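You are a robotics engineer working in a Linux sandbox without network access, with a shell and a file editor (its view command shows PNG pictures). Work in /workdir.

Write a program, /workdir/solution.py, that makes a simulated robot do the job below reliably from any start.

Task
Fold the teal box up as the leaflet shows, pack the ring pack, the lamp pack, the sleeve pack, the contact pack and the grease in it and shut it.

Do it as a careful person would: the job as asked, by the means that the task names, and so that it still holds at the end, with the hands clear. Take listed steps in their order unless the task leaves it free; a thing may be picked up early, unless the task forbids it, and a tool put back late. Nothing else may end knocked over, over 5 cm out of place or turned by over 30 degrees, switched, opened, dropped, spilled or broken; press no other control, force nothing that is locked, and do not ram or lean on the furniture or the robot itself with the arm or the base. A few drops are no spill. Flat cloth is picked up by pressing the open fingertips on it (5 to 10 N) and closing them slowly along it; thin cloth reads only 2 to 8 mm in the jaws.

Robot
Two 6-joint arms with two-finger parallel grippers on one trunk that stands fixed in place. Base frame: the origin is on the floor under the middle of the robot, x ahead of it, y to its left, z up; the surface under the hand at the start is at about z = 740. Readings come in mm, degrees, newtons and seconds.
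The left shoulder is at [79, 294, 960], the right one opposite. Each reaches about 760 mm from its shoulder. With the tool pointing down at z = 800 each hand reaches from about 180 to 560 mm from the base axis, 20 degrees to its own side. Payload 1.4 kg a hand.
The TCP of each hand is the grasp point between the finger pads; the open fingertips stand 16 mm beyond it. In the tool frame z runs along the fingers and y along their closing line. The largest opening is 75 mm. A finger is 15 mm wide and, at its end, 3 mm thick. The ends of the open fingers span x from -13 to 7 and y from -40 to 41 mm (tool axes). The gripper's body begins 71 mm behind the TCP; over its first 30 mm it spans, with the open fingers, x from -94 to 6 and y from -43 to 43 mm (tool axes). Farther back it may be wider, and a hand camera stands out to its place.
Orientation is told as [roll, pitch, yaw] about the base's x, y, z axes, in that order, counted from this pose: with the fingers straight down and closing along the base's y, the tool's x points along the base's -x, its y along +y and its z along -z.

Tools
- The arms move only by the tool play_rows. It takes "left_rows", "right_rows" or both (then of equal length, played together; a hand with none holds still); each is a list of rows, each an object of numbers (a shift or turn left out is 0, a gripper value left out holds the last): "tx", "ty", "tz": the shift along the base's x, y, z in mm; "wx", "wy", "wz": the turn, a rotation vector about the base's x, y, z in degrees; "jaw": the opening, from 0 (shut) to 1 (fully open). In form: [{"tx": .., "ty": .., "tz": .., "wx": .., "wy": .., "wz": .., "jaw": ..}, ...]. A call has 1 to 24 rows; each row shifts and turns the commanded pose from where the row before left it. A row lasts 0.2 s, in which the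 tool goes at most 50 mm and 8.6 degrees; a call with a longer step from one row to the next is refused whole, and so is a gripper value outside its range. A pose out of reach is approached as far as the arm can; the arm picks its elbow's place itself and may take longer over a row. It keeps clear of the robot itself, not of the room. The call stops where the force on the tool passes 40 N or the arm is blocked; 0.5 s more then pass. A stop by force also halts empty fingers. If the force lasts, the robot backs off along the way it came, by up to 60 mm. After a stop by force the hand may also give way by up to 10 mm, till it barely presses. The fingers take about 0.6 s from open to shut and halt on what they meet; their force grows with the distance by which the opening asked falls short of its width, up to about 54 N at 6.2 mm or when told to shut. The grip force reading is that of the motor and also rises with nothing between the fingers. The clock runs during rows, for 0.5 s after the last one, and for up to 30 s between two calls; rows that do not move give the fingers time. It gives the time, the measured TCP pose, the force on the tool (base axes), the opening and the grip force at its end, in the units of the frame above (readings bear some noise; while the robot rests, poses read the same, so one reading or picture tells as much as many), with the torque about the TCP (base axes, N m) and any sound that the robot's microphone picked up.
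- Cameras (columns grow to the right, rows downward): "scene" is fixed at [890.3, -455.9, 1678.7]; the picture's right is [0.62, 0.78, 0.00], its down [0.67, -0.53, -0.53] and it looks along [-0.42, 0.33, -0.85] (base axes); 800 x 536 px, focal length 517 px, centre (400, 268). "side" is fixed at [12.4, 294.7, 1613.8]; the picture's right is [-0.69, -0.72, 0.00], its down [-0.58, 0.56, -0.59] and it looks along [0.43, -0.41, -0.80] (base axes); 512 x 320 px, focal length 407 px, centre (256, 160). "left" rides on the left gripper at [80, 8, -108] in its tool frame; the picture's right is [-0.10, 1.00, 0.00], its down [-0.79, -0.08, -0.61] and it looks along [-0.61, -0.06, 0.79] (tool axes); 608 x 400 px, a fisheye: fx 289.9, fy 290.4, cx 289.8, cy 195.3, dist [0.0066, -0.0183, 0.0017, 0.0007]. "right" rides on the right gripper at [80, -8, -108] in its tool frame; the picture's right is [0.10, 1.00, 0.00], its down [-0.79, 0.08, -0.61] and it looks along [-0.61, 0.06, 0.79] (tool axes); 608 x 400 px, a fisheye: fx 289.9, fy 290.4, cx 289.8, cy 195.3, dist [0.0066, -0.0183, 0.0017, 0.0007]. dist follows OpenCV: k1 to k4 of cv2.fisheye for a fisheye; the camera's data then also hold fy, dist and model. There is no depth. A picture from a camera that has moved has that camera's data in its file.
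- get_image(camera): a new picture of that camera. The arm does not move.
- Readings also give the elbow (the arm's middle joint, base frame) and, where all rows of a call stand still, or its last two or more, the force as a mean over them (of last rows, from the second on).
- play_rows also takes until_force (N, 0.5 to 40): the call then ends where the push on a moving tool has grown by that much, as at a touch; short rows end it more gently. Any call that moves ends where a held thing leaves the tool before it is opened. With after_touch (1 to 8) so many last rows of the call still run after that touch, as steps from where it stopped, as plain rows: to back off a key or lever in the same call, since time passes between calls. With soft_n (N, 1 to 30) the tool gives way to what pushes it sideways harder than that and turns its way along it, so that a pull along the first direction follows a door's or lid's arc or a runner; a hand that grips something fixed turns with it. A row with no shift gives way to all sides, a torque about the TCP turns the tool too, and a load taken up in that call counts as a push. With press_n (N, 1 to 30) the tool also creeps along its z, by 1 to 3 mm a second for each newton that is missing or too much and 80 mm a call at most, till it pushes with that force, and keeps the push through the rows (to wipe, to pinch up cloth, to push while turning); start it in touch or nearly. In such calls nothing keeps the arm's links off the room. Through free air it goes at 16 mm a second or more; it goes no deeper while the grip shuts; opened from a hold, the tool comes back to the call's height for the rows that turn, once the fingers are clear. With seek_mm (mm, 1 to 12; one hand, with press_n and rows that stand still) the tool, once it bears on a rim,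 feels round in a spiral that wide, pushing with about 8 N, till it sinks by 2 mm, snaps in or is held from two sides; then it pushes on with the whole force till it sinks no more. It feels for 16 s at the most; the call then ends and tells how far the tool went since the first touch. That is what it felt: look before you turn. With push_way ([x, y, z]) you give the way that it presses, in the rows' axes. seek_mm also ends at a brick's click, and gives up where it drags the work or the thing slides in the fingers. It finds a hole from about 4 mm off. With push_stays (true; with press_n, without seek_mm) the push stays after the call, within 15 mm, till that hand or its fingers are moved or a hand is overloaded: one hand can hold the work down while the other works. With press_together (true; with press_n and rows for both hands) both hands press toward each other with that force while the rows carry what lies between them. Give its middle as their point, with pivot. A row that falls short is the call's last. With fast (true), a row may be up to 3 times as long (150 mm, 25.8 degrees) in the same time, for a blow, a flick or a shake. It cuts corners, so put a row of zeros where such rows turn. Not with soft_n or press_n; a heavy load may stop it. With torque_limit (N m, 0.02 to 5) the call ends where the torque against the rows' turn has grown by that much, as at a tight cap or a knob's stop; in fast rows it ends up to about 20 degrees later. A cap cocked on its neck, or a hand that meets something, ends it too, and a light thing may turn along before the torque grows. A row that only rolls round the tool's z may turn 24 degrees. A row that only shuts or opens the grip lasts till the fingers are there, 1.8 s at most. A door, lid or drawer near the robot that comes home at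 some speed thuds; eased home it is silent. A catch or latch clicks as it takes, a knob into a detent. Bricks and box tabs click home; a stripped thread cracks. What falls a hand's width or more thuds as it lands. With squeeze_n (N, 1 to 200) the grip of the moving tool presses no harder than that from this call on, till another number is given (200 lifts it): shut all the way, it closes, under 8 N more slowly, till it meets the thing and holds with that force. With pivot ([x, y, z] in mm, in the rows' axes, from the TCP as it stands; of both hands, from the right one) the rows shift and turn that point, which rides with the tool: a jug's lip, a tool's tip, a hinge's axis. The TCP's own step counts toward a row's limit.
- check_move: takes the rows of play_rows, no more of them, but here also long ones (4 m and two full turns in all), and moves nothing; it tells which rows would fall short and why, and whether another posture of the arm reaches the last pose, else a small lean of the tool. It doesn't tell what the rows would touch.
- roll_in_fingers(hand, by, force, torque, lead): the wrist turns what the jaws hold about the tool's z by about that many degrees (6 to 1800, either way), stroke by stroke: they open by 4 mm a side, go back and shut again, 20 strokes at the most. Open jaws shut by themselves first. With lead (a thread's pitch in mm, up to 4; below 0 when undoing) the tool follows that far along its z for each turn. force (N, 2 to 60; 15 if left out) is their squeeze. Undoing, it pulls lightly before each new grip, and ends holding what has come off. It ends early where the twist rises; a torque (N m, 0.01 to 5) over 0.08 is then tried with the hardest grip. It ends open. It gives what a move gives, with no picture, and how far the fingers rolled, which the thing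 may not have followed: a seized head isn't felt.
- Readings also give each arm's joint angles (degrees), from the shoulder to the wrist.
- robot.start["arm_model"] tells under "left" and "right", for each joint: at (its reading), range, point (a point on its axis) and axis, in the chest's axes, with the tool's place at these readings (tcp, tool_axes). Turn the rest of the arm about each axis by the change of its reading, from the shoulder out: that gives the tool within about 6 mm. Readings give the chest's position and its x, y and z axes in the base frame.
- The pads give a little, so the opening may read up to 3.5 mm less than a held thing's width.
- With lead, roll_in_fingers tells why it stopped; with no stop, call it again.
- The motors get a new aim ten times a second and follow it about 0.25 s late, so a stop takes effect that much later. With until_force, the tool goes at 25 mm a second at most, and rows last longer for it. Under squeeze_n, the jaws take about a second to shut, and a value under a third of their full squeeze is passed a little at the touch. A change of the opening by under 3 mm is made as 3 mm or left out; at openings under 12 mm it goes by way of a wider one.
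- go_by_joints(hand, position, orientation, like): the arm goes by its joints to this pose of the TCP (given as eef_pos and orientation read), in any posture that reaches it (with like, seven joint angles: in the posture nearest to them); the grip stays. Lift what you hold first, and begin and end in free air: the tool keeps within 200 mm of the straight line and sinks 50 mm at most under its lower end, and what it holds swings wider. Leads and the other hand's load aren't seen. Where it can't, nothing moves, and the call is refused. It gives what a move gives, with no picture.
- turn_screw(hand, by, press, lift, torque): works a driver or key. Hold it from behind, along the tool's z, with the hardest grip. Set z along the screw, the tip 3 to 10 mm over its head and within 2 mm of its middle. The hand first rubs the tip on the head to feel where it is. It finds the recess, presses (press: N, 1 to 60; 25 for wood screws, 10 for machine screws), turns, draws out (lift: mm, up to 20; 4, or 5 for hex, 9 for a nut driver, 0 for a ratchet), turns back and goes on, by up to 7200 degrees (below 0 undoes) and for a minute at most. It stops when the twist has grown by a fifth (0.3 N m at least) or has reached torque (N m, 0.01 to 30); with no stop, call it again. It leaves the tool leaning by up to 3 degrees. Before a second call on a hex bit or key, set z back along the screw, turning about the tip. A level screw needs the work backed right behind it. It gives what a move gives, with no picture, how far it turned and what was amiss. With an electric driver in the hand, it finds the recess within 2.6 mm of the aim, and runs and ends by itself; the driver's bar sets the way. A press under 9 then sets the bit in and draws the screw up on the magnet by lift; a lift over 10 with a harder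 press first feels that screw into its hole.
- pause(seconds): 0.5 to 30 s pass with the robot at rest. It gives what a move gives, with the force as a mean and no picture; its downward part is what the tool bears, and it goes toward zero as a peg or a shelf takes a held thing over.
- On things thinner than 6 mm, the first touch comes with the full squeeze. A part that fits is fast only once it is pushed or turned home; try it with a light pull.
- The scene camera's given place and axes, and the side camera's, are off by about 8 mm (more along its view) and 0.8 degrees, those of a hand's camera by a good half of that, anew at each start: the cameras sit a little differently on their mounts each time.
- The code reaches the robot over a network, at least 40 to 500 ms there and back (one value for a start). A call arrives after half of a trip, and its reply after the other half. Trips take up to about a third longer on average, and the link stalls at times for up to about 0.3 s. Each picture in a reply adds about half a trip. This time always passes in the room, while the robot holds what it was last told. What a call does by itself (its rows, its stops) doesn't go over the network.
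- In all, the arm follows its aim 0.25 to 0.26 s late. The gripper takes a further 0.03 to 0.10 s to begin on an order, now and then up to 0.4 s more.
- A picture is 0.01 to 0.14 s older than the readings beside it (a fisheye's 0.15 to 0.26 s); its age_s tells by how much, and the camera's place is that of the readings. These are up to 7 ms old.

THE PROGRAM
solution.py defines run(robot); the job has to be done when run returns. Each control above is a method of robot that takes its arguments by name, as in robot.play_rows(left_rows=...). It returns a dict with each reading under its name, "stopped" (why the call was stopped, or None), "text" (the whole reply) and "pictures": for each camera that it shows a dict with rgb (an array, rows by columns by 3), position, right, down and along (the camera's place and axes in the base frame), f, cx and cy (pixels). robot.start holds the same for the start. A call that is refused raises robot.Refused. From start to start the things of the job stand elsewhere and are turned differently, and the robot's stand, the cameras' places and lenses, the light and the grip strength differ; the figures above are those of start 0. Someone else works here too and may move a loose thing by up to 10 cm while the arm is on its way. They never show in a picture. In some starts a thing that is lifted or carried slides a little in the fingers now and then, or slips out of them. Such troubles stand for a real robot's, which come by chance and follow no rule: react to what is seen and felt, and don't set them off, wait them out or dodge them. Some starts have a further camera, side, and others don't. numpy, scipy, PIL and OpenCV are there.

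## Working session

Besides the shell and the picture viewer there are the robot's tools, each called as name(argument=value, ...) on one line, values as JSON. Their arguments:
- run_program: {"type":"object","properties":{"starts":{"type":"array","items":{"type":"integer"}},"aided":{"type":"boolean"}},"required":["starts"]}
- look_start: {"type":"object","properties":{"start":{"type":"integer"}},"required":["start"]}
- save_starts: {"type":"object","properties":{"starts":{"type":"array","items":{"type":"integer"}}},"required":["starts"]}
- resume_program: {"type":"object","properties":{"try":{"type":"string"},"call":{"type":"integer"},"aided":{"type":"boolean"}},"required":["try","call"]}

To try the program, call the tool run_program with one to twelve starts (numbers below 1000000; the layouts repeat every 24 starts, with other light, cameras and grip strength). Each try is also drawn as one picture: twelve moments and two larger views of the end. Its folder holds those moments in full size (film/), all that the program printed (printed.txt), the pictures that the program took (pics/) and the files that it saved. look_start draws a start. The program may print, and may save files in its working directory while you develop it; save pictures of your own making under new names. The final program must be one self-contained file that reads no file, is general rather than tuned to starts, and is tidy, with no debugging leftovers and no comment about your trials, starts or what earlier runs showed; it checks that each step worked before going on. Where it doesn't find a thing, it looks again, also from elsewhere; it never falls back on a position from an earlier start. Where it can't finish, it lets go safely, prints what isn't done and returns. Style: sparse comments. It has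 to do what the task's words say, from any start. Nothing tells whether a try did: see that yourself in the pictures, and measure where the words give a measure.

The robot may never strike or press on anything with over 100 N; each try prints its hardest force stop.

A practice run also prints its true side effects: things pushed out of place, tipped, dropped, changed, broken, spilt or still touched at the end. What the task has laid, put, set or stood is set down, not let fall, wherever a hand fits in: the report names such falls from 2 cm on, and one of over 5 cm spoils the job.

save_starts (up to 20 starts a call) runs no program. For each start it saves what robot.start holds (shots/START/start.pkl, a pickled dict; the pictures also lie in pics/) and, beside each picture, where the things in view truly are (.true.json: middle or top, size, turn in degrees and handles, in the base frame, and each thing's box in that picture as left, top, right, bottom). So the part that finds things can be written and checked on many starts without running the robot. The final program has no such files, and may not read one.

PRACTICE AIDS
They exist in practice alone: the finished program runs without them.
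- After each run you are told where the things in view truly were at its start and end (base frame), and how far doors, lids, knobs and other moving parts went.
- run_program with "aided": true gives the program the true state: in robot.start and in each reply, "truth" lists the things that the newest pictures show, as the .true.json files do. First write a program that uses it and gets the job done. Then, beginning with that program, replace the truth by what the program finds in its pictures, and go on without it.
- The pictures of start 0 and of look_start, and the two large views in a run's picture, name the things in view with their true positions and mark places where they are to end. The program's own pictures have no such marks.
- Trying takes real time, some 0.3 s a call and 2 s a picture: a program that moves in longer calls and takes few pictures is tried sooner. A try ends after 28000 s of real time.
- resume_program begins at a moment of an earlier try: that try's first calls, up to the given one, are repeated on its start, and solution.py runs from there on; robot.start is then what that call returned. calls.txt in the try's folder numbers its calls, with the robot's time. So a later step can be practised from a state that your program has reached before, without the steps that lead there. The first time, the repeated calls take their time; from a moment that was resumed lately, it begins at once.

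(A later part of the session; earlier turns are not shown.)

```bash
cd /workdir; sed -n 1,56p src/f_fold.py; echo ...; sed -n 318,502p src/f_fold.py
```

```text
# ---------------------------------------------------------------- folding

GRIP_X = 30   # where along the front wall the left hand works


def ear_way(s, splay, ramp, side, ear, jaw=None):
    """The left hand on a front ear, with the blank's front end raised to a ramp."""
    T, S = turn(X, -ramp), turn(Y, -s * side) @ turn(X, -ear)
    p = vec(0, 139, 1.5) + T @ (vec(s * 101.5, -222, 0) + S @ vec(s * 33, -39, 0))
    return Way(p, T @ S @ turn(Z, -s * splay) @ np.array([-s * X, s * Z, Y]).T, jaw, at=TIP)


def side_way(angle, press=0):
    S = turn(Y, 90 - angle)
    return Way(vec(101.5, 35, 1.5) + S @ Z * 28, S @ astride(0, -90, 0, -20), force=-Z * press, at=TIP)


def rolling_way(front, inner, r, roll, pitch, jaw, push):
    """The left hand's inner finger on the inner wall, r from its crease."""
    def along(a):
        return turn(X, -a) @ -Y

    normal = along(front + inner + 90)
    p = vec(GRIP_X, -86.8, 1.5) + along(front) * 52.9 + along(front + min(inner, 90)) * 6.8 + along(front + inner) * r
    return Way(p - normal * 1.5, astride(270, -90, roll, pitch), jaw, normal * push, finger(-1, jaw))


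def hooking_way(front, roll, pitch, jaw):
    """The left hand's outer finger under the front wall."""
    p = vec(GRIP_X, -86.8, 1.5) + turn(X, -front) @ vec(0, -42, -2)
    return Way(p, astride(270, -90, roll, pitch), jaw, turn(X, -front) @ Z * 2.5, finger(1, jaw))


def wall_way(x, pitch, z=26):
    return Way(vec(x, -83.3, z), astride(270, -90, 0, pitch), at=TIP)


def tipped(way, roll, nose):
    """The waypoint, carried along as the tray is tipped on its side's edge and on its front edge."""
    T, O = turn(Y, roll) @ turn(X, nose), vec(103 * np.sign(roll), -88, 0)
    return Way(O + T @ (way.point - O), T @ way.R, way.jaw, way.force, way.at)


def lid_way(back, lid, tilt, along, x, off=5, force=None):
    """The right hand's fingertips on the lid's outside."""
    p = vec(0, 86.4, 1.5) + turn(X, back) @ Y * 52.8 + turn(X, back + lid) @ vec(x, along, -off)
    return Way(p, astride(np.interp(lid, (12, 54), (15, 55)), 90, -tilt, 0), force=force, at=TIP)


class Folder(Goods):
    def __init__(self, robot):
        super().__init__(robot)
        self.doubled = self.tucked = False

    # -------- the flat blank

...
        self.look("left", 0, -60, 12)

    # -------- the tray

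    def take_wall(self):
        """The left hand grips the front wall, unless it does already."""
        if self.holding.get("left") != "wall" or self.opening("left") < 3:
            self.look("left", 0, -60)
            grip = wall_way(*self.easiest("left", lambda *how: [wall_way(*how), backed(wall_way(*how), 75, 44)],
                                          lambda x, pitch: abs(x - 25) / 10 + abs(pitch + 12) / 4, (25, 45), (-12, -20, -27)))
            self.fly(left=[backed(grip, 80, 44)])
            self.go(left=[grip], step=20)
            self.pinch("left", "front wall")
            self.holding["left"] = "wall"
        return self.grip()

    def grip(self):
        return Way(self.local(self.want["left"].point), self.axes.T @ self.want["left"].R, at=TIP)

    def leave_wall(self):
        self.go(left=[Way(jaw=40)] * 3 + [Way(self.tip("left") + Z * 85)])
        del self.holding["left"]

    def slide(self, grip, x, y, yaw):
        shift, spin = self.offset(x, y, yaw)
        n = int(np.linalg.norm(shift) / 25 + abs(spin) / 5) + 2
        ways = [Way(turn(Z, spin * k) @ grip.point + shift * k + Z * 3, turn(Z, spin * k) @ grip.R, at=TIP)
                for k in np.linspace(0, 1, n)[1:]]
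        self.go(left=ways + [Way(ways[-1].point - Z * 3)], step=25)
        self.put(x, y, yaw)

    def move_tray(self, x, y, yaw):
        """Slides the tray by its front wall and keeps hold of it."""
        for _ in range(3):
            shift, spin = self.offset(x, y, yaw)
            if np.linalg.norm(shift) < 14 and abs(spin) < 5:
                break
            grip = self.take_wall()
            self.slide(grip, x, y, yaw)
            if np.linalg.norm(grip.R[:, 2] - wall_way(25, -12).R[:, 2]) > .1:
                self.leave_wall()
            self.look("right", 0, 170, 12)
        return self.take_wall()

    def face_tray(self):
        """Looks at the tray, and slides it back if it has been pushed from where it is packed."""
        self.look("left", 0, -40)
        shift, spin = self.offset(*PACKING)
        if np.linalg.norm(shift) > 40 or abs(spin) > 15:
            self.move_tray(*PACKING)
            self.park("right")
            self.leave_wall()
            self.look("left", 0, -40)

    def bend(self, name, place, first, last, pitch, most):
        """With the tray tipped so that the lid is in the air, the right hand turns one of its flaps up."""
        grip = self.move_tray(*place)
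        O, out = crease(name)

        def face(angle, r=22, sag=0):
            u = turn(heading(out - 90), angle) @ heading(out)
            return Way(O + u * r - Z * sag, astride(out, 90, angle - 90, pitch), at=TIP)

        def attitude(k):
            return vec(*first) * (1 - k) + vec(*last) * k

        self.go(left=[tipped(grip, *attitude(0) * k) for k in (.25, .5, .75, 1)], step=20)
        start = Way(tipped(face(0, 30, 8), *first).point, tipped(face(38), *first).R, at=TIP)
        self.fly(right=[backed(start, 60, 64)])
        self.go(right=[backed(start, 30, 64), start], step=20)
        self.go(right=[Way(jaw=0)] * 2 + [tipped(face(38, sag=8), *first)] * 4, squeeze_n=200)
        self.expect(name, 30, 30)
        if self.opening("right") > 1.2:
            shares, rest = np.linspace(0, 1, (most - 38) // 7 + 1)[1:], .56 * most
            self.go(right=[tipped(face(38 + (most - 38) * k, sag=8 * (1 - k)), *attitude(k)) for k in shares],
                    left=[tipped(grip, *attitude(k)) for k in shares])
            self.go(right=[tipped(face(a), *last) for a in np.linspace(most, rest, 10)[1:]] + [Way(jaw=30)] * 3
                    + [tipped(face(rest, 67), *last)])
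            self.go(right=[Way(self.tip("right") + Z * 40)])
            self.go(left=[tipped(grip, *attitude(1) * k) for k in (.6, .3, 0)], step=20)
            self.expect(name, rest, 25)
        else:
            self.go(right=[Way(jaw=50)] * 2 + [backed(start, 70, 50)])
            self.go(left=[tipped(grip, *attitude(0) * k) for k in (.75, .5, .25, 0)], step=20)
            self.park("right")
            self.leave_wall()
        self.look("right", O[0] * .6, min(O[1], 260), 10)

    def set_back_ears(self):
        """With the sides locked, the back ears can be swept far enough to stay clear of the back wall."""
        self.move_tray(*CREASING)
        self.go(left=[Way(force=-Z * 10)])
        for s in (-1, 1):
            self.sweep("right", s, 1, 45, 174)
            self.expect(END[s] + " back ear", 92, 6)
        self.go(left=[Way()])

    def set_wings(self):
        self.move_tray(*CREASING)
        self.park("right")
        self.leave_wall()
        p = vec(45, 25, 3)
        a = self.radial("left", p)[0]
        tilt, = self.easiest("left", lambda tilt: [Way(p + Z * up, tool(a, tilt, a), at=TIP) for up in (0, 95)],
                             lambda tilt: tilt / 2, range(6, 31, 4))
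        self.hold("left", p, 28, tool(a, tilt, a))
        for s in (-1, 1):
            name = END[s] + " wing"
            if self.angles[name] <= 84:
                self.look("right", 0, 240, 6)
                self.lay(name, -5, 9, 12, *((.6, 26) if s < 0 else ()))
                self.expect(name, 85, 25)
        self.park("right")
        self.look("left", 40, 130, 8)

    def slip_under_lid(self, p, grip=None):
        """The right hand comes down beside the lid and reaches under it. Given a grip, the left tips the tray for that."""
        beside = p + heading(15) * 65
        self.fly(right=[Way(beside + Z * 120, astride(15, 90, -52, 0), 0, at=TIP)])
        if grip:
            self.go(left=[tipped(grip, 0, nose) for nose in (4, 8, 12, 16, 19)], step=15)
        self.go(right=[Way(beside + Z * 8), Way(p)], step=20)

    def raise_back(self):
        grip, p = self.move_tray(*PACKING), vec(62, 220, 16)
        self.slip_under_lid(p, grip)
        self.go(left=[tipped(grip, 0, nose) for nose in (14, 8, 4, 0)] + [Way(force=-Z * 6)], right=[Way(p + Z * 25)], step=10)
        self.expect("back", 35, 25)
        self.expect("lid", 3, 8)
        self.go(right=[lid_way(back, back / 7, 52, 75, 55) for back in (25, 40, 55, 70, 82)]
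                + [lid_way(90, 20, 52, 75, 55, force=-Y * 1.5)] + [Way(force=-Y * 1.5)] * 16, step=20)
        self.go(right=[lid_way(back, lid, 52, 100, 55, 22) for back, lid in ((75, 10), (55, 5), (42, 0))] + [Way(vec(150, 270, 150))],
                left=[Way()], step=20)
        self.park("right")
        self.leave_wall()
        self.look("left", 0, 20, 14)

    def shut(self):
        """The left hand stops the tray, then tucks the flap in while the right brings the lid down."""
        self.tucked = False
        self.face_tray()
        nail = vec(-6, 0, 16)
        self.fly(left=[Way(vec(10, -125, 120), tool(90, 52, 90), 70, at=nail)])
        self.go(left=[Way(vec(10, -110, 46)), Way(vec(10, -88, 46))], step=15)
        self.slip_under_lid(vec(62, 230, 25))
        self.expect("back", 60, 30)
        self.expect("lid", 50, 35)
        self.go(right=[lid_way(back, back / 7, 52, along, x)
                       for back, along, x in ((28, 100, 55), (42, 105, 55), (56, 115, 45), (70, 125, 35))], step=20)
        self.go(right=[lid_way(82, 12, 50, 130, 25), lid_way(88, 24, 46, 130, 15)], left=[Way(force=Y)], step=20)
        self.go(right=[lid_way(88, 36, 42, 125, 12, 3), lid_way(88, 48, 38, 115, 12, 3)], step=15)
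        self.go(left=[Way(vec(10, -130, 50)), Way(vec(10, -125, 75), tool(90, 40, 90))], step=20)
        self.tucked = self.tuck(63) or self.tuck(63, True) or self.tuck(59, True)
        if self.tucked:
            self.go(right=[Way(force=-Z * 12)] * 20, step=10)
            self.go(right=[Way(), Way(self.tip("right") + Z * 10), Way(self.tip("right") + Z * 110)], step=15)
        else:
            self.go(right=[lid_way(*row) for row in ((90, 66, 34, 95, 12, 10), (88, 48, 38, 115, 12, 12), (80, 36, 46, 130, 15, 16),
                                                     (60, 28, 52, 115, 45, 22), (35, 20, 52, 100, 55, 30))]
                    + [Way(vec(150, 270, 150))], step=20)
        self.park("right")
        for name, angle in (("back", 35), ("lid", 30), ("flap", 65)):
            self.expect(name, *((90, 15) if self.tucked else (angle, 25)))
        self.look("left", 0, 0, 14)

    def tuck(self, lid, from_above=False):
        """With the lid at that angle, the left hand turns the flap in. A flap left outside keeps the lid from going down."""
        self.go(right=[lid_way(90, 56, 36, 105, 12, 2, -Z)], step=10)
        if from_above:
            self.go(left=[Way(vec(10, -135, 142))], step=20)
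        extra = self.urge("right", lid_way(90, lid, 34, 95, 12, 2, -Z * 1.5), -Z, 0, 2)
        self.go(left=[Way(vec(10, -100, 130)), Way(vec(10, -96, 96))] * from_above + [Way(vec(10, -90, 76))], step=10)
        self.urge("left", Way(vec(10, -68, 76), force=Y * 2), Y, 0, 2)
        self.urge("right", lid_way(90, 79, 32, 95, 12, 2, -Z * 2.5), -Z, extra, 2, 14)
        self.go(left=[Way(vec(10, -100, 80)), Way(vec(10, -140, 100))], step=15)
        self.go(right=[lid_way(90, 90, 30, 95, 12, 1.5, -Z * 5)], step=8)
        return self.tip("right")[2] < 59

    def is_shut(self):
        """The lid went all the way down, it still lies there, and none of the goods shows."""
        if not self.tucked or self.angles["back"] + self.angles["lid"] < 166:
            return False
        self.fly(left=self.above("left", vec(0, 0, 0)))
        view = self.view("left")
        return not any(self.in_tray(x, y) for name in GOODS for _, x, y, _ in view.spot(name, self.camera(view), TABLE + CARD))
```

```bash
cd /workdir; cat src/d_hands.py; cat src/b_model.py; cat dev/build.py; ls dev
```

```text
# ---------------------------------------------------------------- small moves

HULL = np.array([(x, y, -71) for x in (-94, 6) for y in (-43, 43)] + [(102, y, z) for y in (-26, 26) for z in (-90, -130)])
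KNUCKLES = np.array([(x, y, -58) for x in (-92, 5) for y in (-63, 63)])   # of the open hand
PARKED = {"left": (vec(330, 300, 930), tool(-20)), "right": (vec(300, -420, 930), tool(0))}


def finger(side, jaw):
    return TIP + Y * side * jaw / 2


def astride(out, body, roll, pitch):
    """Jaws closing along bearing `out`; roll lifts the outer finger, pitch leans along the crease."""
    return turn(heading(out - 90), roll) @ tool(out + body, pitch, out + 90)


def landing(p):
    return [Way(p + Z * 14), Way(p + Z * 7), Way(p + Z), Way(p - Z * 4)]


def backed(way, mm, jaw):
    return Way(way.point - way.R[:, 2] * mm, way.R, jaw, at=way.at)


class Hands(Eyes):
    def __init__(self, robot):
        super().__init__(robot)
        self.holding = {}

    def radial(self, h, p):
        d = (self.world(p) - self.arms[h].base) @ self.axes
        return bearing(d), np.hypot(d[0], d[1])

    def lean(self, h, p):
        a, r = self.radial(h, p)
        return tool(a, np.clip((r - 350) / 6.5, -8, 42), a)

    def ease(self, h, *ways):
        """Room of the waypoints to the joints' limits, the trunk and the table; more than 9 is no better."""
        arm, room = self.arms[h], 9
        for way in ways:
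            R, p = self.axes @ way.R, self.world(way.point)
            aim = arm.fk(arm.command(p, R, way.at, None if way.force is None else self.axes @ way.force))
            tcp = p - R @ way.at
            room = min(room, arm.ik(*aim)[1], arm.ik(tcp, R)[1] - 3, (HULL @ R[2]).min() + tcp[2] - TABLE - 12)
            if way.jaw == 75:
                room = min(room, ((KNUCKLES @ aim[1][0]).min() + aim[0][0] - 178) / 3)
        return room

    def easiest(self, h, ways, cost, *choices):
        """Of all combinations of the choices, the one whose waypoints are reached best for its cost."""
        best = -np.inf, None
        for option in sorted(itertools.product(*choices), key=lambda o: cost(*o)):
            if 9 - cost(*option) > best[0]:
                best = max(best, (self.ease(h, *ways(*option)) - cost(*option), option), key=lambda b: b[0])
        return best[1]

    def placed(self, p, R, jaw=None):
        """A waypoint given in the robot's frame."""
        return Way(self.local(p), self.axes.T @ R, jaw, at=TIP)

    def offset(self, x, y, yaw):
        return self.local(vec(x, y, TABLE)), wrap(yaw - self.state[BOX][2])

    def opening(self, h):
        return self.read[h + "_opening"]

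    def shut_jaws(self, h, force=200):
        self.go(**{h: [Way(jaw=0)] * 4}, squeeze_n=force)
        self.arms[h].lag = np.zeros(6)
        return self.opening(h)

    def pinch(self, h, what):
        if self.shut_jaws(h) < 1.2:
            raise Trouble("missed the " + what)

    def hold(self, h, p, press, R=None):
        """Presses the box to the table with the shut fingertips."""
        if self.holding.get(h) != tuple(p):
            self.rise(h)
            self.fly(**{h: [Way(p + Z * 95, self.lean(h, p) if R is None else R, 0, at=TIP)]})
            self.go(**{h: landing(p) + [Way(p, force=-Z * press)]}, step=20)
            self.holding[h] = tuple(p)

    def rise(self, *hands):
        ways = {h: [Way(), Way(self.tip(h) * [1, 1, 0] + Z * 110, at=TIP)] for h in hands if self.tip(h)[2] < 80}
        for h in hands:
            self.holding.pop(h, None)
        if ways:
            self.go(**ways, step=35)

    def park(self, *hands):
        self.rise(*hands)
        self.fly(**{h: [self.placed(*PARKED[h])] for h in hands})

    def urge(self, h, way, u, extra=0, within=2.5, most=35):
        """Aims beyond the waypoint, along u, till the soft arm has got there."""
        for _ in range(4):
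            self.go(**{h: [Way(way.point + u * extra, way.R, way.jaw, way.force, way.at)]}, step=10)
            short = (way.point - self.tip(h, self.want[h].at)) @ u
            if short < within or extra == most:
                break
            extra = min(extra + short * 1.1, most)
        return extra

    def above(self, h, p):
        """Waypoints to a pose from which the hand's camera looks down on p."""
        a = self.radial(h, p)[0]

        def ways(tilt, near):
            return [Way(p + heading(a) * (near - 21 - 3.6 * tilt) + Z * 175, tool(a, tilt, a), at=TIP)]

        return ways(*self.easiest(h, ways, lambda tilt, near: abs(tilt - 14) / 8 + abs(near) / 15,
                                  (-6, 4, 14, 24, 34), (-40, 0, 40, 80))) + [Way()] * 2

    def look(self, h, x=0, y=0, moved=3):
        """Finds the box anew from above one of its points; if that fails, from round about."""
        self.unsure(moved)
        self.rise(h)
        for attempt, (dx, dy) in enumerate(((0, 0), (-40, 30), (40, 60))):
            self.fly(**{h: self.above(h, vec(x + dx, y - dy * self.arms[h].sign, 0))})
            if self.fit(self.view(h), rough=moved > 15 or attempt > 0):
                return
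            self.unsure(30)
        raise Trouble("lost sight of the box")

    def measure(self, h, name, guess, doubt, x, y, moved=3):
        self.expect(name, guess, doubt)
        self.look(h, x, y, moved)
        return self.angles[name]
# ---------------------------------------------------------------- the box and the goods
# Box frame: origin under the middle of the base, x to the near side, y to the lid.

def mirrored(half):
    return half + [(-x, y) for x, y in half[::-1]]


END = {1: "near", -1: "far"}
PANELS = {  # parent, a point of the crease, bearing away from the crease, outline
    "base": (None, (0, 0), 0, mirrored([(101.5, -86.8), (101.5, 86.4)])),
    "front": ("base", (0, -86.8), 270, mirrored([(102, -86.8), (102, -139.7)])),
    "rim": ("front", (0, -139.7), 270, mirrored([(98.5, -139.7), (98.5, -146.5)])),
    "inner": ("rim", (0, -146.5), 270,
              mirrored([(98.5, -146.5), (96, -198.5), (74, -198.5), (72, -201.5), (41, -201.5), (39, -198.5)])),
    "back": ("base", (0, 86.4), 90, mirrored([(102, 86.4), (102, 139.2)])),
    "lid": ("back", (0, 139.2), 90, mirrored([(97.1, 139.2), (97.1, 303)])),
    "flap": ("lid", (0, 303), 90, mirrored([(92, 303), (81, 350)])),
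}
for s, end in END.items():
    PANELS[end + " side"] = ("base", (101.5 * s, 0), 90 - 90 * s,
                             [(x * s, y) for x, y in ((101.5, -84), (155, -84), (155, 84), (101.5, 84))])
    PANELS[end + " wing"] = ("lid", (97.1 * s, 240), 90 - 90 * s, [
        (x * s, y) for x, y in ((97.1, 146), (110, 151), (122, 162), (133, 178), (143, 198), (143, 281), (97.1, 297))])
    for t, which in ((-1, " front ear"), (1, " back ear")):
        PANELS[end + which] = (end + " side", (124 * s, 83 * t), 90 * t, [
            (x * s, y * t) for x, y in ((105, 83), (105, 143.5), (143, 143.5), (153.5, 123), (153.5, 83))])
NAMES = list(PANELS)
CARD = 3.0

GOODS = {  # length, width, height, hue, place in the box
    "ring pack": (66, 48, 20, 214, (-48, 37)),
    "lamp pack": (66, 40, 22, 47, (1, -31)),
    "sleeve pack": (60, 36, 20, 3, (-56, -34)),
    "contact pack": (64, 32, 18, 268, (57, -32)),
    "grease": (49, 49, 21, 139, (46, 40)),
}


def crease(name):
    _, point, out, _ = PANELS[name]
    return vec(*point, CARD / 2), out


class Blank:
    """Points round the edge of each panel, and where they go as the creases turn."""

    def __init__(self):
        self.parent = [NAMES.index(PANELS[n][0] or n) for n in NAMES]
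        self.pivot = np.array([crease(n)[0] for n in NAMES])
        self.axis = np.array([heading(crease(n)[1] - 90) for n in NAMES])
        self.carries = np.eye(len(NAMES), dtype=bool)
        rings = []
        for k, name in enumerate(NAMES):
            self.carries[k] |= self.carries[self.parent[k]]
            corners = np.array([(x, y, CARD / 2) for x, y in PANELS[name][3]])
            rings.append(np.concatenate([np.linspace(a, b, int(np.linalg.norm(b - a) / 7) + 1, endpoint=False)
                                         for a, b in zip(corners, np.roll(corners, -1, 0))]))
        self.points = np.concatenate(rings)
        self.panel = np.repeat(np.arange(len(rings)), [len(r) for r in rings])
        self.rings = [np.flatnonzero(self.panel == k) for k in range(len(rings))]
        self.after = np.concatenate([np.roll(r, -1) for r in self.rings])
        self.before = np.concatenate([np.roll(r, 1) for r in self.rings])

    def fold(self, origin, axes, angles):
        """The points, and each panel's axes and pivot. angles[0] belongs to the base and is idle."""
        R, t = [axes], [origin]
        for k in range(1, len(NAMES)):
            j = self.parent[k]
            R.append(R[j] @ turn(self.axis[k], angles[k]))
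            t.append(t[j] + (R[j] - R[k]) @ self.pivot[k])
        R, t = np.array(R), np.array(t)
        return (np.einsum("nij,nj->ni", R[self.panel], self.points) + t[self.panel], R,
                np.einsum("nij,nj->ni", R, self.pivot) + t)


BLANK = Blank()
"""dev: exec the src parts into one namespace and add logging"""
import glob,os,re,sys,pickle,time,inspect
def source(parts=None):
    return '\n\n'.join(open(f).read() for f in sorted(glob.glob('/workdir/src/[a-z]_*.py')) if parts is None or os.path.basename(f)[0] in parts)
TN={'right front ear':('RFe','near front ear'),'left front ear':('LFe','far front ear'),'right back ear':('RBe','near back ear'),'left back ear':('LBe','far back ear'),'right side':('R','near side'),'left side':('L','far side'),'front wall':('F','front'),'wall top':('T','rim'),'inner wall':('I','inner'),'back wall':('B','back'),'lid':('Lid','lid'),'right lid wing':('Rw','near wing'),'left lid wing':('Lw','far wing'),'lid flap':('Flap','flap')}
SH={v[1]:v[0] for v in TN.values()}
SKIP=('play','go','fly','call','urge','shut_jaws','pinch','view','<lambda>','<genexpr>','<listcomp>')
def logged(Base,ns,HELP=False,RESUME=None,UNTIL=None,LIMIT=150,FAULTS={}):
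    import numpy as np
    np.set_printoptions(precision=1,suppress=True,linewidth=200)
    wrap=ns['wrap']; BOX=ns['BOX']
    class G(Base):
        def __init__(s,robot):
            sys.stdout=open('out.txt','w',buffering=1); s.no=int(re.search(r'start(\d+)',os.getcwd()).group(1)); s.T={}; s.n=0; s.pics=[]; s.seen=[]; s.states={}; s.old={}; s.stepno=0; s.t0=time.time(); s.npic=0; s.skip=0
            if RESUME:
                run,s.skip=RESUME; s.robot=robot
                d=pickle.loads(pickle.load(open(glob.glob(f'/workdir/runs/{run}_*/states.pkl')[0] if len(run)==3 else f'/workdir/runs/{run}/states.pkl','rb'))[s.skip])
                s.want={h:ns['Way']() for h in ns['HANDS']}; s.arms={h:ns['Arm'](h) for h in ns['HANDS']}
                for h,w in d.pop('want').items(): s.want[h].__dict__.update(w)
                for h,m in d.pop('arms').items(): s.arms[h].__dict__.update(m)
                s.__dict__.update(d); s.stepno=0
            else: super().__init__(robot)
        def survey(s):
            if not s.skip:
                super().survey()
                print('edge',s.edge,'goods',{n[:2]:s.gerr(n) for n in s.goods}); pickle.dump((s.bare,s.tall,s.goods,s.edge),open('map.pkl','wb')); s.save()
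        def gerr(s,n):
            if n not in s.T: return s.goods[n].round()
            t=s.T[n]; return np.r_[s.goods[n][:2]-t['centre'][:2],wrap(2*(s.goods[n][2]-t['yaw']))/2*(n!='grease')].round().astype(int)
        def find(s,name,views,*a,**k):
            r=super().find(name,views,*a,**k)
            if len(views)==1: print('  find',name,(s.goods[name].round(),s.gerr(name)) if r else 'NONE')
            return r
        def persist(s,what,*a,**k):
            s.stepno+=1
            if s.stepno<s.skip: return
            s.states[s.stepno]=pickle.dumps(dict({k:v for k,v in s.__dict__.items() if k not in('robot','pics','states','read','want','arms','skip','t0','npic')},want={h:w.__dict__ for h,w in s.want.items()},arms={h:m.__dict__ for h,m in s.arms.items()},read={k:v for k,v in s.read.items() if k!='pictures'}))
            s.save()
            if UNTIL and (s.stepno>=UNTIL if isinstance(UNTIL,int) else UNTIL in what) or os.path.exists('stop'): raise StopIteration
            print(f"== {s.stepno} {what} after #{s.n} real {(time.time()-s.t0)/60:.0f}")
            return super().persist(what,*a,**k)
        def fault(s,name):
            f=s.__dict__.setdefault('faults',list(FAULTS.get(s.no,())))
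            if name in f: f.remove(name); print('FAULT',name); return True
        def roll_front(s):
            super().roll_front()
            if s.fault('spring'): raise ns['Trouble']('injected')
        def go(s,*a,**k):
            f=sys._getframe(1).f_code.co_name
            if f=='turn_inner_wall_down' and (s.fault('mid') or k['left'][0].jaw==36 and s.fault('late') or k['left'][0].jaw==0 and s.fault('low')): raise ns['Trouble']('injected')
            if f=='roll_front' and len(k.get('right',()))==2 and k['right'][0] is k['right'][1] and s.fault('early'): raise ns['Trouble']('injected')
            return super().go(*a,**k)
        def pack(s,name):
            if name=='contact pack' and s.fault('shove'): s.move_tray(425,-95,180); s.park('right'); s.leave_wall()
            return super().pack(name)
        def urge(s,h,way,u,*a):
            if h=='left' and 'shut' in s.doing and s.fault('tuck'): return
            return super().urge(h,way,u,*a)
        def trim(s,h):
            if 'packing' in s.doing and sys._getframe(1).f_code.co_name=='carry_to' and s.fault('carry'): raise ns['Trouble']('injected')
            return super().trim(h)
        def take(s,r):
            if 'truth' in r: s.seen=[t['name'] for t in r['truth']]
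            for t in r.get('truth',[]): s.T[t['name']]=t
            return super().take(r)
        def true_angles(s): return {TN[n[9:]][1]:t['now'] for n,t in s.T.items() if n[9:] in TN and 'now' in t and n in s.seen}
        def fit(s,view,rough=False):
            pre=pickle.dumps((s.state,s.cov,s.angles,s.doubt)); s.quality=(0,0)
            ok=super().fit(view,rough); b=s.T.get('teal box'); A=s.true_angles()
            s.pics.append(dict(pic={k:v for k,v in view.picture.items() if k!='rgb'},png=ns['cv2'].imencode('.png',view.picture['rgb'])[1],hand=view.hand,q=getattr(view,'q',None),pre=pre,rough=rough,n=s.n,box=b and (*b['centre'][:2],b['yaw']),A=A,T={n:s.T[n] for n in ns['GOODS'] if n in s.T}))
            o=f"  fit {view.hand} {'ok' if ok else 'BAD'} {s.quality[0]}/{s.quality[1]}"
            if b:
                e=np.r_[s.state[BOX][:2]-b['centre'][:2],wrap(s.state[32]-b['yaw'])]; bad={n:a for n,a in A.items() if abs(s.angles[n]-a)>7}
                o+=f" e{e} "+' '.join(f"{SH[n]}:{s.angles[n]:.0f}/{a:.0f}" for n,a in bad.items())
                if HELP and s.stepno:
                    if not ok or np.hypot(*e[:2])>12 or abs(e[2])>3:
                        o+=' HELPED'; s.state,s.cov,_,_=pickle.loads(pre); s.cov[30:,:]=0; s.cov[:,30:]=0; s.cov[BOX,BOX]=np.diag([9,9,1.]); s.put(*b['centre'][:2],b['yaw']); ok=True
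                        for h,m in s.arms.items(): m.errors=s.state[ns['SLOT'][h]].copy()
                    s.angles.update(bad)
            else: o+=f" {s.state[BOX]} "+' '.join(f"{SH[n]}:{a:.0f}" for n,a in s.angles.items() if n!='base' and abs(a-s.old.get(n,0))>5); s.old.update(s.angles)
            print(re.sub(r' +',' ',o).replace('[ ','[')); return ok
        def call(s,name,**a):
            if os.path.exists('halt') or time.time()-s.t0>LIMIT*60: raise StopIteration
            r=super().call(name,**a); s.n+=1
            if name=='get_image': return r
            r['text']=re.sub(r'stops so far.*','',r['text'])
            ex=[l[:110] for l in r['text'].split('\n') if l and not re.match(r'(time|left_|right_|chest|left joints|right joints|stopped|taken)',l)]
            hs=[h for h in s.arms if h+'_rows' in a]
            f=sys._getframe(1)
            while f.f_code.co_name in SKIP: f=f.f_back
            o=f"#{s.n} {f.f_code.co_name} t={s.read['time']:.0f} {'STOP '+r['stopped'][:70] if r.get('stopped') else ''} {ex or ''}"
            for h in hs:
                w=s.want[h]; t=s.tip(h,w.at); o+=f" {h[0]}{t.round().astype(int)} e{(t-s.local(w.point)).round().astype(int)} F{(s.read[h+'_ft_force']@s.axes).round().astype(int)} o{s.read[h+'_opening']:.0f}/{s.read[h+'_finger_force']:.0f}"
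            b=s.T.get('teal box')
            if b:
                d=f"{b['centre'][0]:.0f},{b['centre'][1]:.0f},{b['yaw']%360:.0f}"+(f" t{b['tilt']} z{b['centre'][2]:.0f}" if b['tilt'] or b['centre'][2]>742 else '')
                o+=' | '+(d if d!=s.old.get('box') else '')+' '; s.old['box']=d
                now={SH[n]:round(v) for n,v in s.true_angles().items()}
                now.update({n[:2]:'{:.0f},{:.0f},{:.0f}'.format(*s.T[n]['centre'])+(f"t{s.T[n]['tilt']}" if s.T[n]['tilt'] else '') for n in ns['GOODS'] if n in s.T})
                o+=' '.join(f"{k}={v}" for k,v in now.items() if v!=s.old.get(k,0)); s.old.update(now)
            print(re.sub(r' +',' ',o).replace('[ ','['),flush=True)
            return r
        def save(s): pickle.dump(s.pics,open('pics.pkl','wb')); pickle.dump(s.states,open('states.pkl','wb'))
        def work(s):
            try: super().work(); print('DONE real',(time.time()-s.t0)/60)
            except StopIteration: print('HALTED')
            except ns['Trouble']: raise
            except Exception: import traceback; traceback.print_exc(file=sys.stdout)
            finally: s.save()
    return G
def make(**k):
    """writes a dev solution.py: frozen source + logging"""
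    open('/workdir/solution.py','w').write(source().replace("        if matched.sum() < 25","        self.quality = matched.sum(), against.sum()\n        if matched.sum() < 25")+f"\n\nimport sys; sys.path.insert(0,'/workdir/dev'); import build; Job=build.logged(Job,globals(),**{k!r})\n")
if __name__=='__main__':
    if sys.argv[1:]==['final']: open('/workdir/solution.py','w').write(source())
    else: make(**eval('dict('+','.join(sys.argv[1:])+')'))
__pycache__
aik.py
b1.py
brief.py
build.py
cache
cal.pkl
cal.py
cal2.py
cal3.py
cal4.py
calib.py
clash.py
col.py
e084.py
e085.py
e1.py
e15.py
e2.py
e3.py
e4.py
ed.py
ends.py
ev.py
exp.py
flat.py
geom.py
jumps.py
kin.py
lay.py
laystat.py
m.py
mont.py
p17.py
p18.py
p_.py
pl.py
r1.py
reach.py
rect.npy
rect.py
retries.py
rig.py
rig2.py
s1.py
s2.py
s3.py
s4.py
s5.py
s6.py
scan.py
sheet.py
st10.py
st11.py
stiff.py
stub.py
sum.sh
sw.py
t.py
t2.py
t3.py
t4.py
t5.py
top.py
top2.py
util.py
v1.py
v2.py
v3.py
v4.py
v6.py
x.py
```

```bash
cd /workdir; cat src/c_vision.py; sed -n 1,23p src/a_core.py; sed -n 148,285p src/a_core.py
```

```text
# ---------------------------------------------------------------- pictures

def sample(image, uv):
    return ndimage.map_coordinates(image, [uv[..., 1], uv[..., 0]], order=1, mode="nearest")


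def largest_patches(mask, count):
    _, labels, stats, _ = cv2.connectedComponentsWithStats(mask)
    return [labels == k + 1 for k in np.argsort(-stats[1:, cv2.CC_STAT_AREA])[:count]]


class View:
    """A picture, sorted into card and background. A camera's pose is (place, axes as columns)."""

    def __init__(self, picture, hand=None, arm=None):
        self.picture, self.hand = picture, hand
        self.pose = vec(*picture["position"]), np.array([picture[k] for k in ("right", "down", "along")], float).T
        if hand:
            self.q = arm.q
            p, R = arm.fk(arm.q)
            self.mount = (self.pose[0] - p) @ R, R.T @ self.pose[1]
        self.rgb = cv2.GaussianBlur(picture["rgb"].astype(np.float32), (0, 0), .8)
        self.hue, self.sat, self.val = cv2.split(cv2.cvtColor(self.rgb, cv2.COLOR_RGB2HSV))
        beige = (self.hue > 15) & (self.hue < 80) & (self.sat > .04) & (self.sat < .5)
        bright = self.val[beige & (self.val > 90)]
        self.light = np.median(bright) if bright.size else 150
        self.ground = beige & (self.val > .38 * self.light)
        self.teal = (abs(self.hue - 180) < 19) & (self.sat > .33) & (self.val > .1 * self.light)
        self.vote = (self.teal * 1.0 - self.ground)[::2, ::2].astype(np.float32)

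    def project(self, P, pose):
        c, k = (P - pose[0]) @ pose[1], self.picture
        if k.get("model") == "fisheye":
            r = np.hypot(c[..., 0], c[..., 1]) + 1e-9
            angle = np.arctan2(r, c[..., 2])
            scale = angle * np.polyval([*k["dist"][::-1], 1], np.minimum(angle, 1.4) ** 2) / r
        else:
            scale = 1 / np.maximum(c[..., 2], 20)
        return c[..., :2] * scale[..., None] * (k["f"], k.get("fy", k["f"])) + (k["cx"], k["cy"])

    def onto(self, uv, pose, z):
        """Where the pixel's ray meets a level plane."""
        k = self.picture
        xy = (uv - (k["cx"], k["cy"])) / (k["f"], k.get("fy", k["f"]))
        r = np.hypot(*xy) + 1e-9
        ray = pose[1] @ np.r_[xy, r / np.tan(r) if k.get("model") == "fisheye" else 1]
        return pose[0] + ray * (z - pose[0][2]) / min(ray[2], -.02)

    def inside(self, uv, margin=2):
        return ((uv > margin) & (uv < np.array(self.val.shape[::-1]) - 1 - margin)).all(-1)

    def edges(self):
        """Points where card borders on background, with the outward normals."""
        mask = self.teal.astype(np.uint8)
        loops = [c[:, 0] for c in cv2.findContours(mask, cv2.RETR_LIST, cv2.CHAIN_APPROX_NONE)[0] if len(c) > 40]
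        uv = np.concatenate(loops + [np.zeros((1, 2))]).astype(float)
        gy, gx = np.gradient(cv2.GaussianBlur(mask.astype(np.float32), (0, 0), 1.5))
        normal = -np.stack([sample(gx, uv), sample(gy, uv)], 1)
        normal /= np.linalg.norm(normal, axis=1)[:, None] + 1e-9
        steps = np.arange(-3.5, 3.6, .5)
        red = sample(self.rgb[..., 0], uv[:, None] + normal[:, None] * steps[:, None])
        rise = np.clip((red - red[:, :1]) / np.maximum(red[:, -1:] - red[:, :1], 1), 0, 1)
        good = (red[:, -1] > red[:, 0] + 15) & (sample(self.ground * 1.0, uv + 4 * normal) > .5) & self.inside(uv, 4)
        offset = 3.5 - (rise[:, 1:] + rise[:, :-1]).sum(1) / 4
        return (uv + normal * offset[:, None])[good], normal[good]

    def cover(self, uv, shrink=1):
        mask = np.zeros(self.teal[::shrink, ::shrink].shape, np.uint8)
        corners = np.round(uv * 4 / shrink).astype(np.int32)
        for ring in BLANK.rings:
            cv2.fillPoly(mask, [corners[ring]], 1, shift=2)
        return mask

    def overlap(self, P, pose):
        return float(self.vote.ravel() @ self.cover(self.project(P, pose), 2).ravel())

    def outline(self, P, R, pose):
        """The blank's silhouette: indices of its points, their places on the card's face and outward normals."""
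        uv = self.project(P, pose)
        along = uv[BLANK.after] - uv[BLANK.before]
        normal = along[:, ::-1] * (1, -1) / (np.linalg.norm(along, axis=1)[:, None] + 1e-9)
        mask = self.cover(uv)
        ahead, behind = (sample(mask, uv + normal * d) > 0 for d in (2.5, -2.5))
        index = np.flatnonzero((ahead != behind) & self.inside(uv, 5))
        normal = normal[index] * np.where(ahead[index], -1, 1)[:, None]
        half = R[BLANK.panel[index], :, 2] * CARD / 2
        outward = np.sign(((self.project(P[index] + half, pose) - uv[index]) * normal).sum(1))
        return index, P[index] + half * outward[:, None], normal

    def spot(self, name, pose, z):
        """Places (misfit, x, y, yaw) where one of the goods may lie at height z."""
        length, width, height, hue, _ = GOODS[name]
        off = abs(wrap(self.hue - hue))
        mask = (off < 17) & (self.sat > (.58 if name == "lamp pack" else .36)) & (self.val > .16 * self.light)
        mask = cv2.medianBlur(mask.astype(np.uint8), 3)
        joined = cv2.dilate(mask, np.ones((7, 7), np.uint8))
        without_leads = cv2.morphologyEx(ndimage.binary_fill_holes(joined).astype(np.uint8), cv2.MORPH_OPEN,
                                         cv2.getStructuringElement(cv2.MORPH_ELLIPSE, (23, 23)))
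        ways = np.array([heading(a)[:2] for a in range(0, 360, 15)])
        if length == width:
            body = np.array([heading(a) * width / 2 + Z * h for a in range(0, 360, 15) for h in (height - 6, height)])
        else:
            body = np.array([(x * length, y * width, h) for x in (-.5, .5) for y in (-.5, .5) for h in (1, height)])
        found = []
        for patch in largest_patches(joined, 4) + largest_patches(without_leads, 2):
            uv = np.argwhere(patch & (mask > 0))[:, ::-1]
            if not len(uv):
                continue
            middle = self.onto(uv.mean(0), pose, z + height * .8)
            scale = np.linalg.norm(middle - pose[0]) / self.picture["f"]
            if not .12 < len(uv) * scale ** 2 / (length * width) < 2:
                continue
            reach = (uv @ ways.T).max(0) + 1

            def misfit(x):
                P = body @ turn(Z, x[2]).T + (x[0], x[1], z)
                return ((self.project(P, pose) @ ways.T).max(0) - reach) * scale

            fits = [least_squares(misfit, (*middle[:2], yaw), loss="soft_l1", max_nfev=12)
                    for yaw in ((0,) if length == width else (0, 60, 120))]
            best = min(fits, key=lambda f: f.cost)
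            found.append((float(np.sqrt(np.mean(best.fun ** 2))), *best.x))
        return sorted(found)


# ---------------------------------------------------------------- keeping track

ARM_DOUBT = [.4, .7, .7, 4, 1.3, 2.8, 3, 3, 3, 4, 3, 4, .4, .4, .4]
FINGERTIPS = np.array([(6, -39.3, 13), (6, 39.3, 13)])
SLOT = {"left": slice(0, 15), "right": slice(15, 30)}
BOX, SHAKE, LIFT, BENDS = slice(30, 33), slice(33, 39), slice(39, 42), slice(42, None)


class Eyes(Motion):
    """Fits the blank's outline to each picture. One Kalman filter holds both arms' errors and the box's place."""

    def __init__(self, robot):
        super().__init__(robot)
        self.state = np.zeros(33)
        self.cov = np.diag(np.square(ARM_DOUBT * 2 + [300, 300, 90]))
        self.angles = dict.fromkeys(NAMES, 0.0)
        self.doubt = dict.fromkeys(NAMES, .7)

    def view(self, h):
        return View(self.call("get_image", camera=h)["pictures"][h], h, self.arms[h])

    def camera(self, view, state=None):
        state = self.state if state is None else state
        if not view.hand:
            return view.pose
        errors = state[SLOT[view.hand]]
        p, R = self.arms[view.hand].true_pose(view.q, errors)
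        return p + R @ (view.mount[0] + errors[9:12]), R @ rotvec(errors[12:]) @ view.mount[1]

    def put(self, x, y, yaw):
        self.state[BOX] = x, y, yaw
        self.origin, self.axes = vec(x, y, TABLE), turn(Z, yaw)

    def believe(self, state, cov):
        self.state, self.cov = state, cov
        self.put(*state[BOX])
        for h, arm in self.arms.items():
            arm.errors = state[SLOT[h]].copy()

    def unsure(self, mm):
        self.cov[BOX, BOX] += np.diag([mm, mm, mm / 2.5]) ** 2

    def expect(self, name, angle, doubt):
        self.angles[name], self.doubt[name] = angle, doubt

    @staticmethod
    def folded(x):
        z, roll, pitch = x[LIFT]
        return BLANK.fold(vec(x[30], x[31], TABLE + z), turn(Z, x[32]) @ rotvec(vec(roll, pitch, 0)), x[BENDS])

    def search(self, view, x, spread):
        """Moves and folds the blank, one number at a time, till it covers what is teal."""
        pose, x, start = self.camera(view, x), x.copy(), x.copy()
        free = [k for k in range(30, len(x)) if (k < 33 and spread[k] > 1) or (k >= 42 and spread[k] > 9)]

        def score(x):
            return view.overlap(self.folded(x)[0], pose) - 6 * np.sum(((x - start)[free] / spread[free]) ** 2)

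        best = score(x)
        for share in (1, .5, .25):
            for _ in range(8):
                before = best
                for k in free:
                    for step in np.array((1, -1) if k < 33 else (1, -1, 2, -2)) * share * min(spread[k], 12 if k == 32 else 40):
                        trial = x.copy()
                        trial[k] += step
                        if (value := score(trial)) > best:
                            best, x = value, trial
                if best == before:
                    break
        return x, best

    def fit(self, view, rough=False):
        """Takes in one picture. False, and nothing is changed, if the outline doesn't fit."""
        shake = [.8] * 3 + [.2] * 3 if view.hand else [9] * 3 + [.9] * 3
        lift = [.3, .1, .1] if max(self.angles.values()) < 40 else [1.5, .8, .8]
        prior = np.r_[self.state, np.zeros(9), [self.angles[n] for n in NAMES]]
        spread = np.r_[np.sqrt(np.diag(self.cov)), shake, lift, [self.doubt[n] for n in NAMES]]
        weight = np.diag(spread ** -2.0)
        weight[:33, :33] = np.linalg.inv(self.cov)
        x = self.search(view, prior, spread)[0]
        uv, normal = view.edges()
        if len(uv) < 60:
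            return False
        tree = cKDTree(np.c_[uv, normal * 12])
        twist = np.zeros((6, len(x)))
        twist[:, SHAKE] = np.eye(6)
        for turn_no, scale in enumerate((30, 20, 14, 10) * bool(rough) + (8, 6, 5, 4, 3, 2, 2, 1.5, 1.5, 1.2)):
            place, axes = self.camera(view, x)
            if view.hand and turn_no % 5 == 0:
                for k in range(len(x))[SLOT[view.hand]]:
                    p, R = self.camera(view, x + .2 * (np.arange(len(x)) == k))
                    twist[:, k] = np.r_[p - place, logrot(R @ axes.T)] / .2
            pose = place + x[SHAKE][:3], rotvec(x[SHAKE][3:]) @ axes
            P, R, pivots = self.folded(x)
            index, P, n = view.outline(P, R, pose)
            at = view.project(P, pose)
            apart, nearest = tree.query(np.c_[at, n * 12])
            miss = ((at - uv[nearest]) * n).sum(1)
            trust = (apart < 3 * scale + 4) / (1 + (miss / scale) ** 2) ** 2
            g = np.stack([((view.project(P + e * .1, pose) - at) * n).sum(1) / .1 for e in (X, Y, Z)], 1)
            lever = np.radians(np.cross(P - vec(x[30], x[31], TABLE), g))
            J = -np.c_[g, np.radians(np.cross(P - pose[0], g))] @ twist
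            J[:, BOX], J[:, LIFT] = np.c_[g[:, :2], lever[:, 2]], np.c_[g[:, 2], (lever @ R[0])[:, :2]]
            hinge = np.einsum("kij,kj->ki", R, BLANK.axis)
            J[:, BENDS] = np.radians(np.cross(P, g) @ hinge.T - g @ np.cross(hinge, pivots).T) * BLANK.carries[BLANK.panel[index]]
            J[:, BENDS.start] = 0
            w = trust / max(.7, scale / 3) ** 2 / max(1, trust.sum() / 50)
            H = weight + J.T @ (J * w[:, None])
            x = x - np.linalg.solve(H, J.T @ (w * miss) + weight @ (x - prior))
        outside, inside = (sample(view.vote, (at + n * d) / 2) for d in (5, -5))
        matched = (apart < 7) & (abs(miss) < 2.5)
        against = ~matched & ((outside > .5) | (inside < -.5))
        if matched.sum() < 25 or against.sum() > .6 * matched.sum():
            return False
        cov = np.linalg.inv(H)
        self.believe(x[:33], cov[:33, :33])
        for name, angle, variance in zip(NAMES, x[BENDS], np.diag(cov)[BENDS]):
            self.expect(name, angle, min(self.doubt[name], 3 * np.sqrt(variance) + 2))
        return True

    def sight_fingertips(self, views):
        """The open fingertips in a hand's own pictures tell how its camera sits."""
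        view, seen = views[0], []
        brightest = np.max([v.val / v.light for v in views], 0)
        for uv in view.project(FINGERTIPS, view.mount):
            window = uv + np.stack(np.meshgrid(np.arange(-24, 24, .25), np.arange(-24, 30, .25)), -1)
            labels = ndimage.label(sample(brightest, window) < .3)[0]
            dark = window[labels == np.bincount(labels[-1], minlength=2)[1:].argmax() + 1]
            if not len(dark):
                return
            seen.append(dark[dark[:, 1] < dark[:, 1].min() + 3].mean(0))

        def misfit(state):
            errors = state[SLOT[view.hand]]
            return (view.project(FINGERTIPS, (view.mount[0] + errors[9:12], rotvec(errors[12:]) @ view.mount[1])) - seen).ravel()

        miss = misfit(self.state)
        J = np.transpose([misfit(self.state + step * .1) - miss for step in np.eye(33)]) / .1
        weight = np.linalg.inv(J @ self.cov @ J.T + .5 * np.eye(4))
        if miss @ weight @ miss < 30:
            gain = self.cov @ J.T @ weight
            self.believe(self.state - gain @ miss, self.cov - gain @ J @ self.cov)

    def discover(self, view):
        """Looks for the flat blank anywhere in the picture."""
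        patches = largest_patches(view.teal.astype(np.uint8), 1)
        if not patches:
            return False
        middle = view.onto(np.argwhere(patches[0]).mean(0)[::-1], self.camera(view), TABLE)
        x, spread = np.r_[self.state, np.zeros(9 + len(NAMES))], np.zeros(42 + len(NAMES))
        spread[BOX] = 40
        tries = []
        for yaw in range(0, 360, 30):
            x[BOX] = *(middle - 70 * heading(yaw + 90))[:2], yaw
            tries.append(self.search(view, x, spread))
        self.put(*max(tries, key=lambda t: t[1])[0][BOX])
        return self.fit(view, rough=True)
"""Folds the teal mailer box, packs the five goods in it and shuts it. Lengths in mm, angles in degrees, forces in N."""
import contextlib
import itertools
import re

import cv2
import numpy as np
from scipy import ndimage
from scipy.optimize import least_squares
from scipy.spatial import cKDTree
from scipy.spatial.transform import Rotation

TABLE = 740.0
X, Y, Z = np.eye(3)
HANDS = ("left", "right")


class Trouble(Exception):
    """A step did not work."""


# ---------------------------------------------------------------- geometry

    """A waypoint: where the tool's point `at` goes, its axes, the opening in mm and the push."""

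    def __init__(self, point=None, R=None, jaw=None, force=None, at=None):
        self.point, self.R, self.jaw, self.force, self.at = point, R, jaw, force, at


def line(start, end, step):
    """Rows (place, axes, opening) from one pose to another."""
    (p, R), (p1, R1, jaw) = start, end
    w = logrot(R1 @ R.T)
    n = int(max(np.linalg.norm(p1 - p) / step, np.linalg.norm(w) / 8)) + 1
    return [(p + (p1 - p) * k / n, rotvec(w * k / n) @ R, jaw) for k in range(1, n + 1)]


class Motion:
    """Moves the hands along waypoints that are given in a frame on the table."""

    def __init__(self, robot):
        self.robot = robot
        self.arms = {h: Arm(h) for h in HANDS}
        self.origin, self.axes = vec(0, 0, TABLE), np.eye(3)
        self.read, self.clicks = {}, 0
        self.take(robot.start)
        self.want = {}
        for h in HANDS:
            self.resync(h)

    def take(self, reply):
        self.read.update(reply)
        for h, arm in self.arms.items():
            if h + "_eef_pos" in reply:
                R = Rotation.from_euler("xyz", reply[h + "_orientation"], degrees=True).as_matrix() @ tool(0)
                arm.q = arm.ik(vec(*reply[h + "_eef_pos"]), R)[0]
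        return reply

    def call(self, name, **args):
        reply = getattr(self.robot, name)(**args)
        self.clicks += reply["text"].count("click")
        return self.take(reply)

    def resync(self, h):
        arm = self.arms[h]
        arm.aim = arm.fk(arm.q)
        self.relax(h)

    def relax(self, h):
        """The next waypoints count from where the hand is."""
        arm = self.arms[h]
        p, R = arm.true_pose(arm.q)
        self.want[h], arm.lag = Way(p + R @ TIP, R, at=TIP), np.zeros(6)

    def restate(self, h):
        """A stop leaves the commanded pose a little unknown; this sets it outright."""
        p, R = self.arms[h].aim
        self.call("go_by_joints", hand=h, position=p.tolist(), like=list(self.read[h + "_joint angles"]),
                  orientation=Rotation.from_matrix(R @ tool(0).T).as_euler("xyz", degrees=True).tolist())

    def trim(self, h):
        """Makes up for what the joints trail by, as long as the hand goes on the same way."""
        arm = self.arms[h]
        arm.lag = np.clip(arm.ik(*arm.aim)[0] - arm.q, -2.5, 2.5)

    def world(self, p):
        return self.origin + self.axes @ p

    def local(self, p):
        return (p - self.origin) @ self.axes

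    def tip(self, h, at=TIP):
        p, R = self.arms[h].true_pose(self.arms[h].q)
        return self.local(p + R @ at)

    def resolve(self, h, way):
        """Fills what the waypoint leaves out from the one before, and gives the joint aim."""
        last = self.want[h]
        at = last.at if way.at is None else way.at
        point = last.point + last.R @ (at - last.at) if way.point is None else self.world(way.point)
        R = last.R if way.R is None else self.axes @ way.R
        force = None if way.force is None else self.axes @ way.force
        self.want[h] = Way(point, R, way.jaw, force, at)
        return self.arms[h].command(point, R, at, force)

    def go(self, step=45, **hands):
        """Straight lines, at most `step` mm a row."""
        paths = {}
        for h in HANDS:
            pose = self.arms[h].aim
            for way in hands.pop(h, ()):
                start, pose = pose, self.arms[h].fk(self.resolve(h, way))
                paths.setdefault(h, []).extend(line(start, (*pose, way.jaw), step))
        self.play(paths, **hands)

    def fly(self, carrying=False, **hands):
        """Through free air, by the joints."""
        paths = {}
        for h, ways in hands.items():
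            arm = self.arms[h]
            q, arm.lag = arm.ik(*arm.aim)[0], np.zeros(6)
            for way in ways:
                q1 = self.resolve(h, way)
                for n in range(1, 80):
                    poses = [arm.fk(q + (q1 - q) * k / n) for k in range(n + 1)]
                    if all(np.linalg.norm(a[0] - b[0]) < 48 and np.trace(a[1] @ b[1].T) > 2.9785
                           for a, b in zip(poses, poses[1:])):
                        break
                paths.setdefault(h, []).extend((*pose, way.jaw) for pose in poses[1:])
                q = q1
        self.play(paths, carrying)

    def play(self, paths, carrying=False, **options):
        """Card that slips in the fingers stops a call. Unless a thing is being carried, the paths are then taken up again."""
        slips = 0
        while any(paths.values()):
            parts, args = {h: path[:24] for h, path in paths.items() if path}, {}
            count = max(map(len, parts.values()))
            for h, part in parts.items():
                arm, rows = self.arms[h], []
                for p, R, jaw in part:
                    step = np.r_[p - arm.aim[0], logrot(R @ arm.aim[1].T)]
                    rows.append(dict(zip(("tx", "ty", "tz", "wx", "wy", "wz"), np.round(step, 4).tolist())))
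                    if jaw is not None:
                        rows[-1]["jaw"] = float(np.clip(jaw / 75, 0, 1))
                    arm.aim = p, R
                args[h + "_rows"] = rows + [{"tx": 0.0}] * (count - len(rows))
            reply = self.call("play_rows", **args, **options)
            slip = re.search(r"row (\d+).*left the tool", reply["stopped"] or "")
            if slip and not carrying and (slips := slips + 1) < 5:
                for h, arm in self.arms.items():
                    first, *rest = paths.get(h, [])[int(slip[1]) - 1:] or [(*arm.aim, None)]
                    arm.aim = arm.fk(arm.q)
                    paths[h] = line(arm.aim, first, 20) + rest
                continue
            halted = [h for h in HANDS if reply["stopped"] or h + " hand out of reach" in reply["text"]]
            for h in halted:
                self.resync(h)
            if halted:
                raise Trouble(reply["stopped"] or "a pose was out of reach")
            paths = {h: path[24:] for h, path in paths.items()}
```

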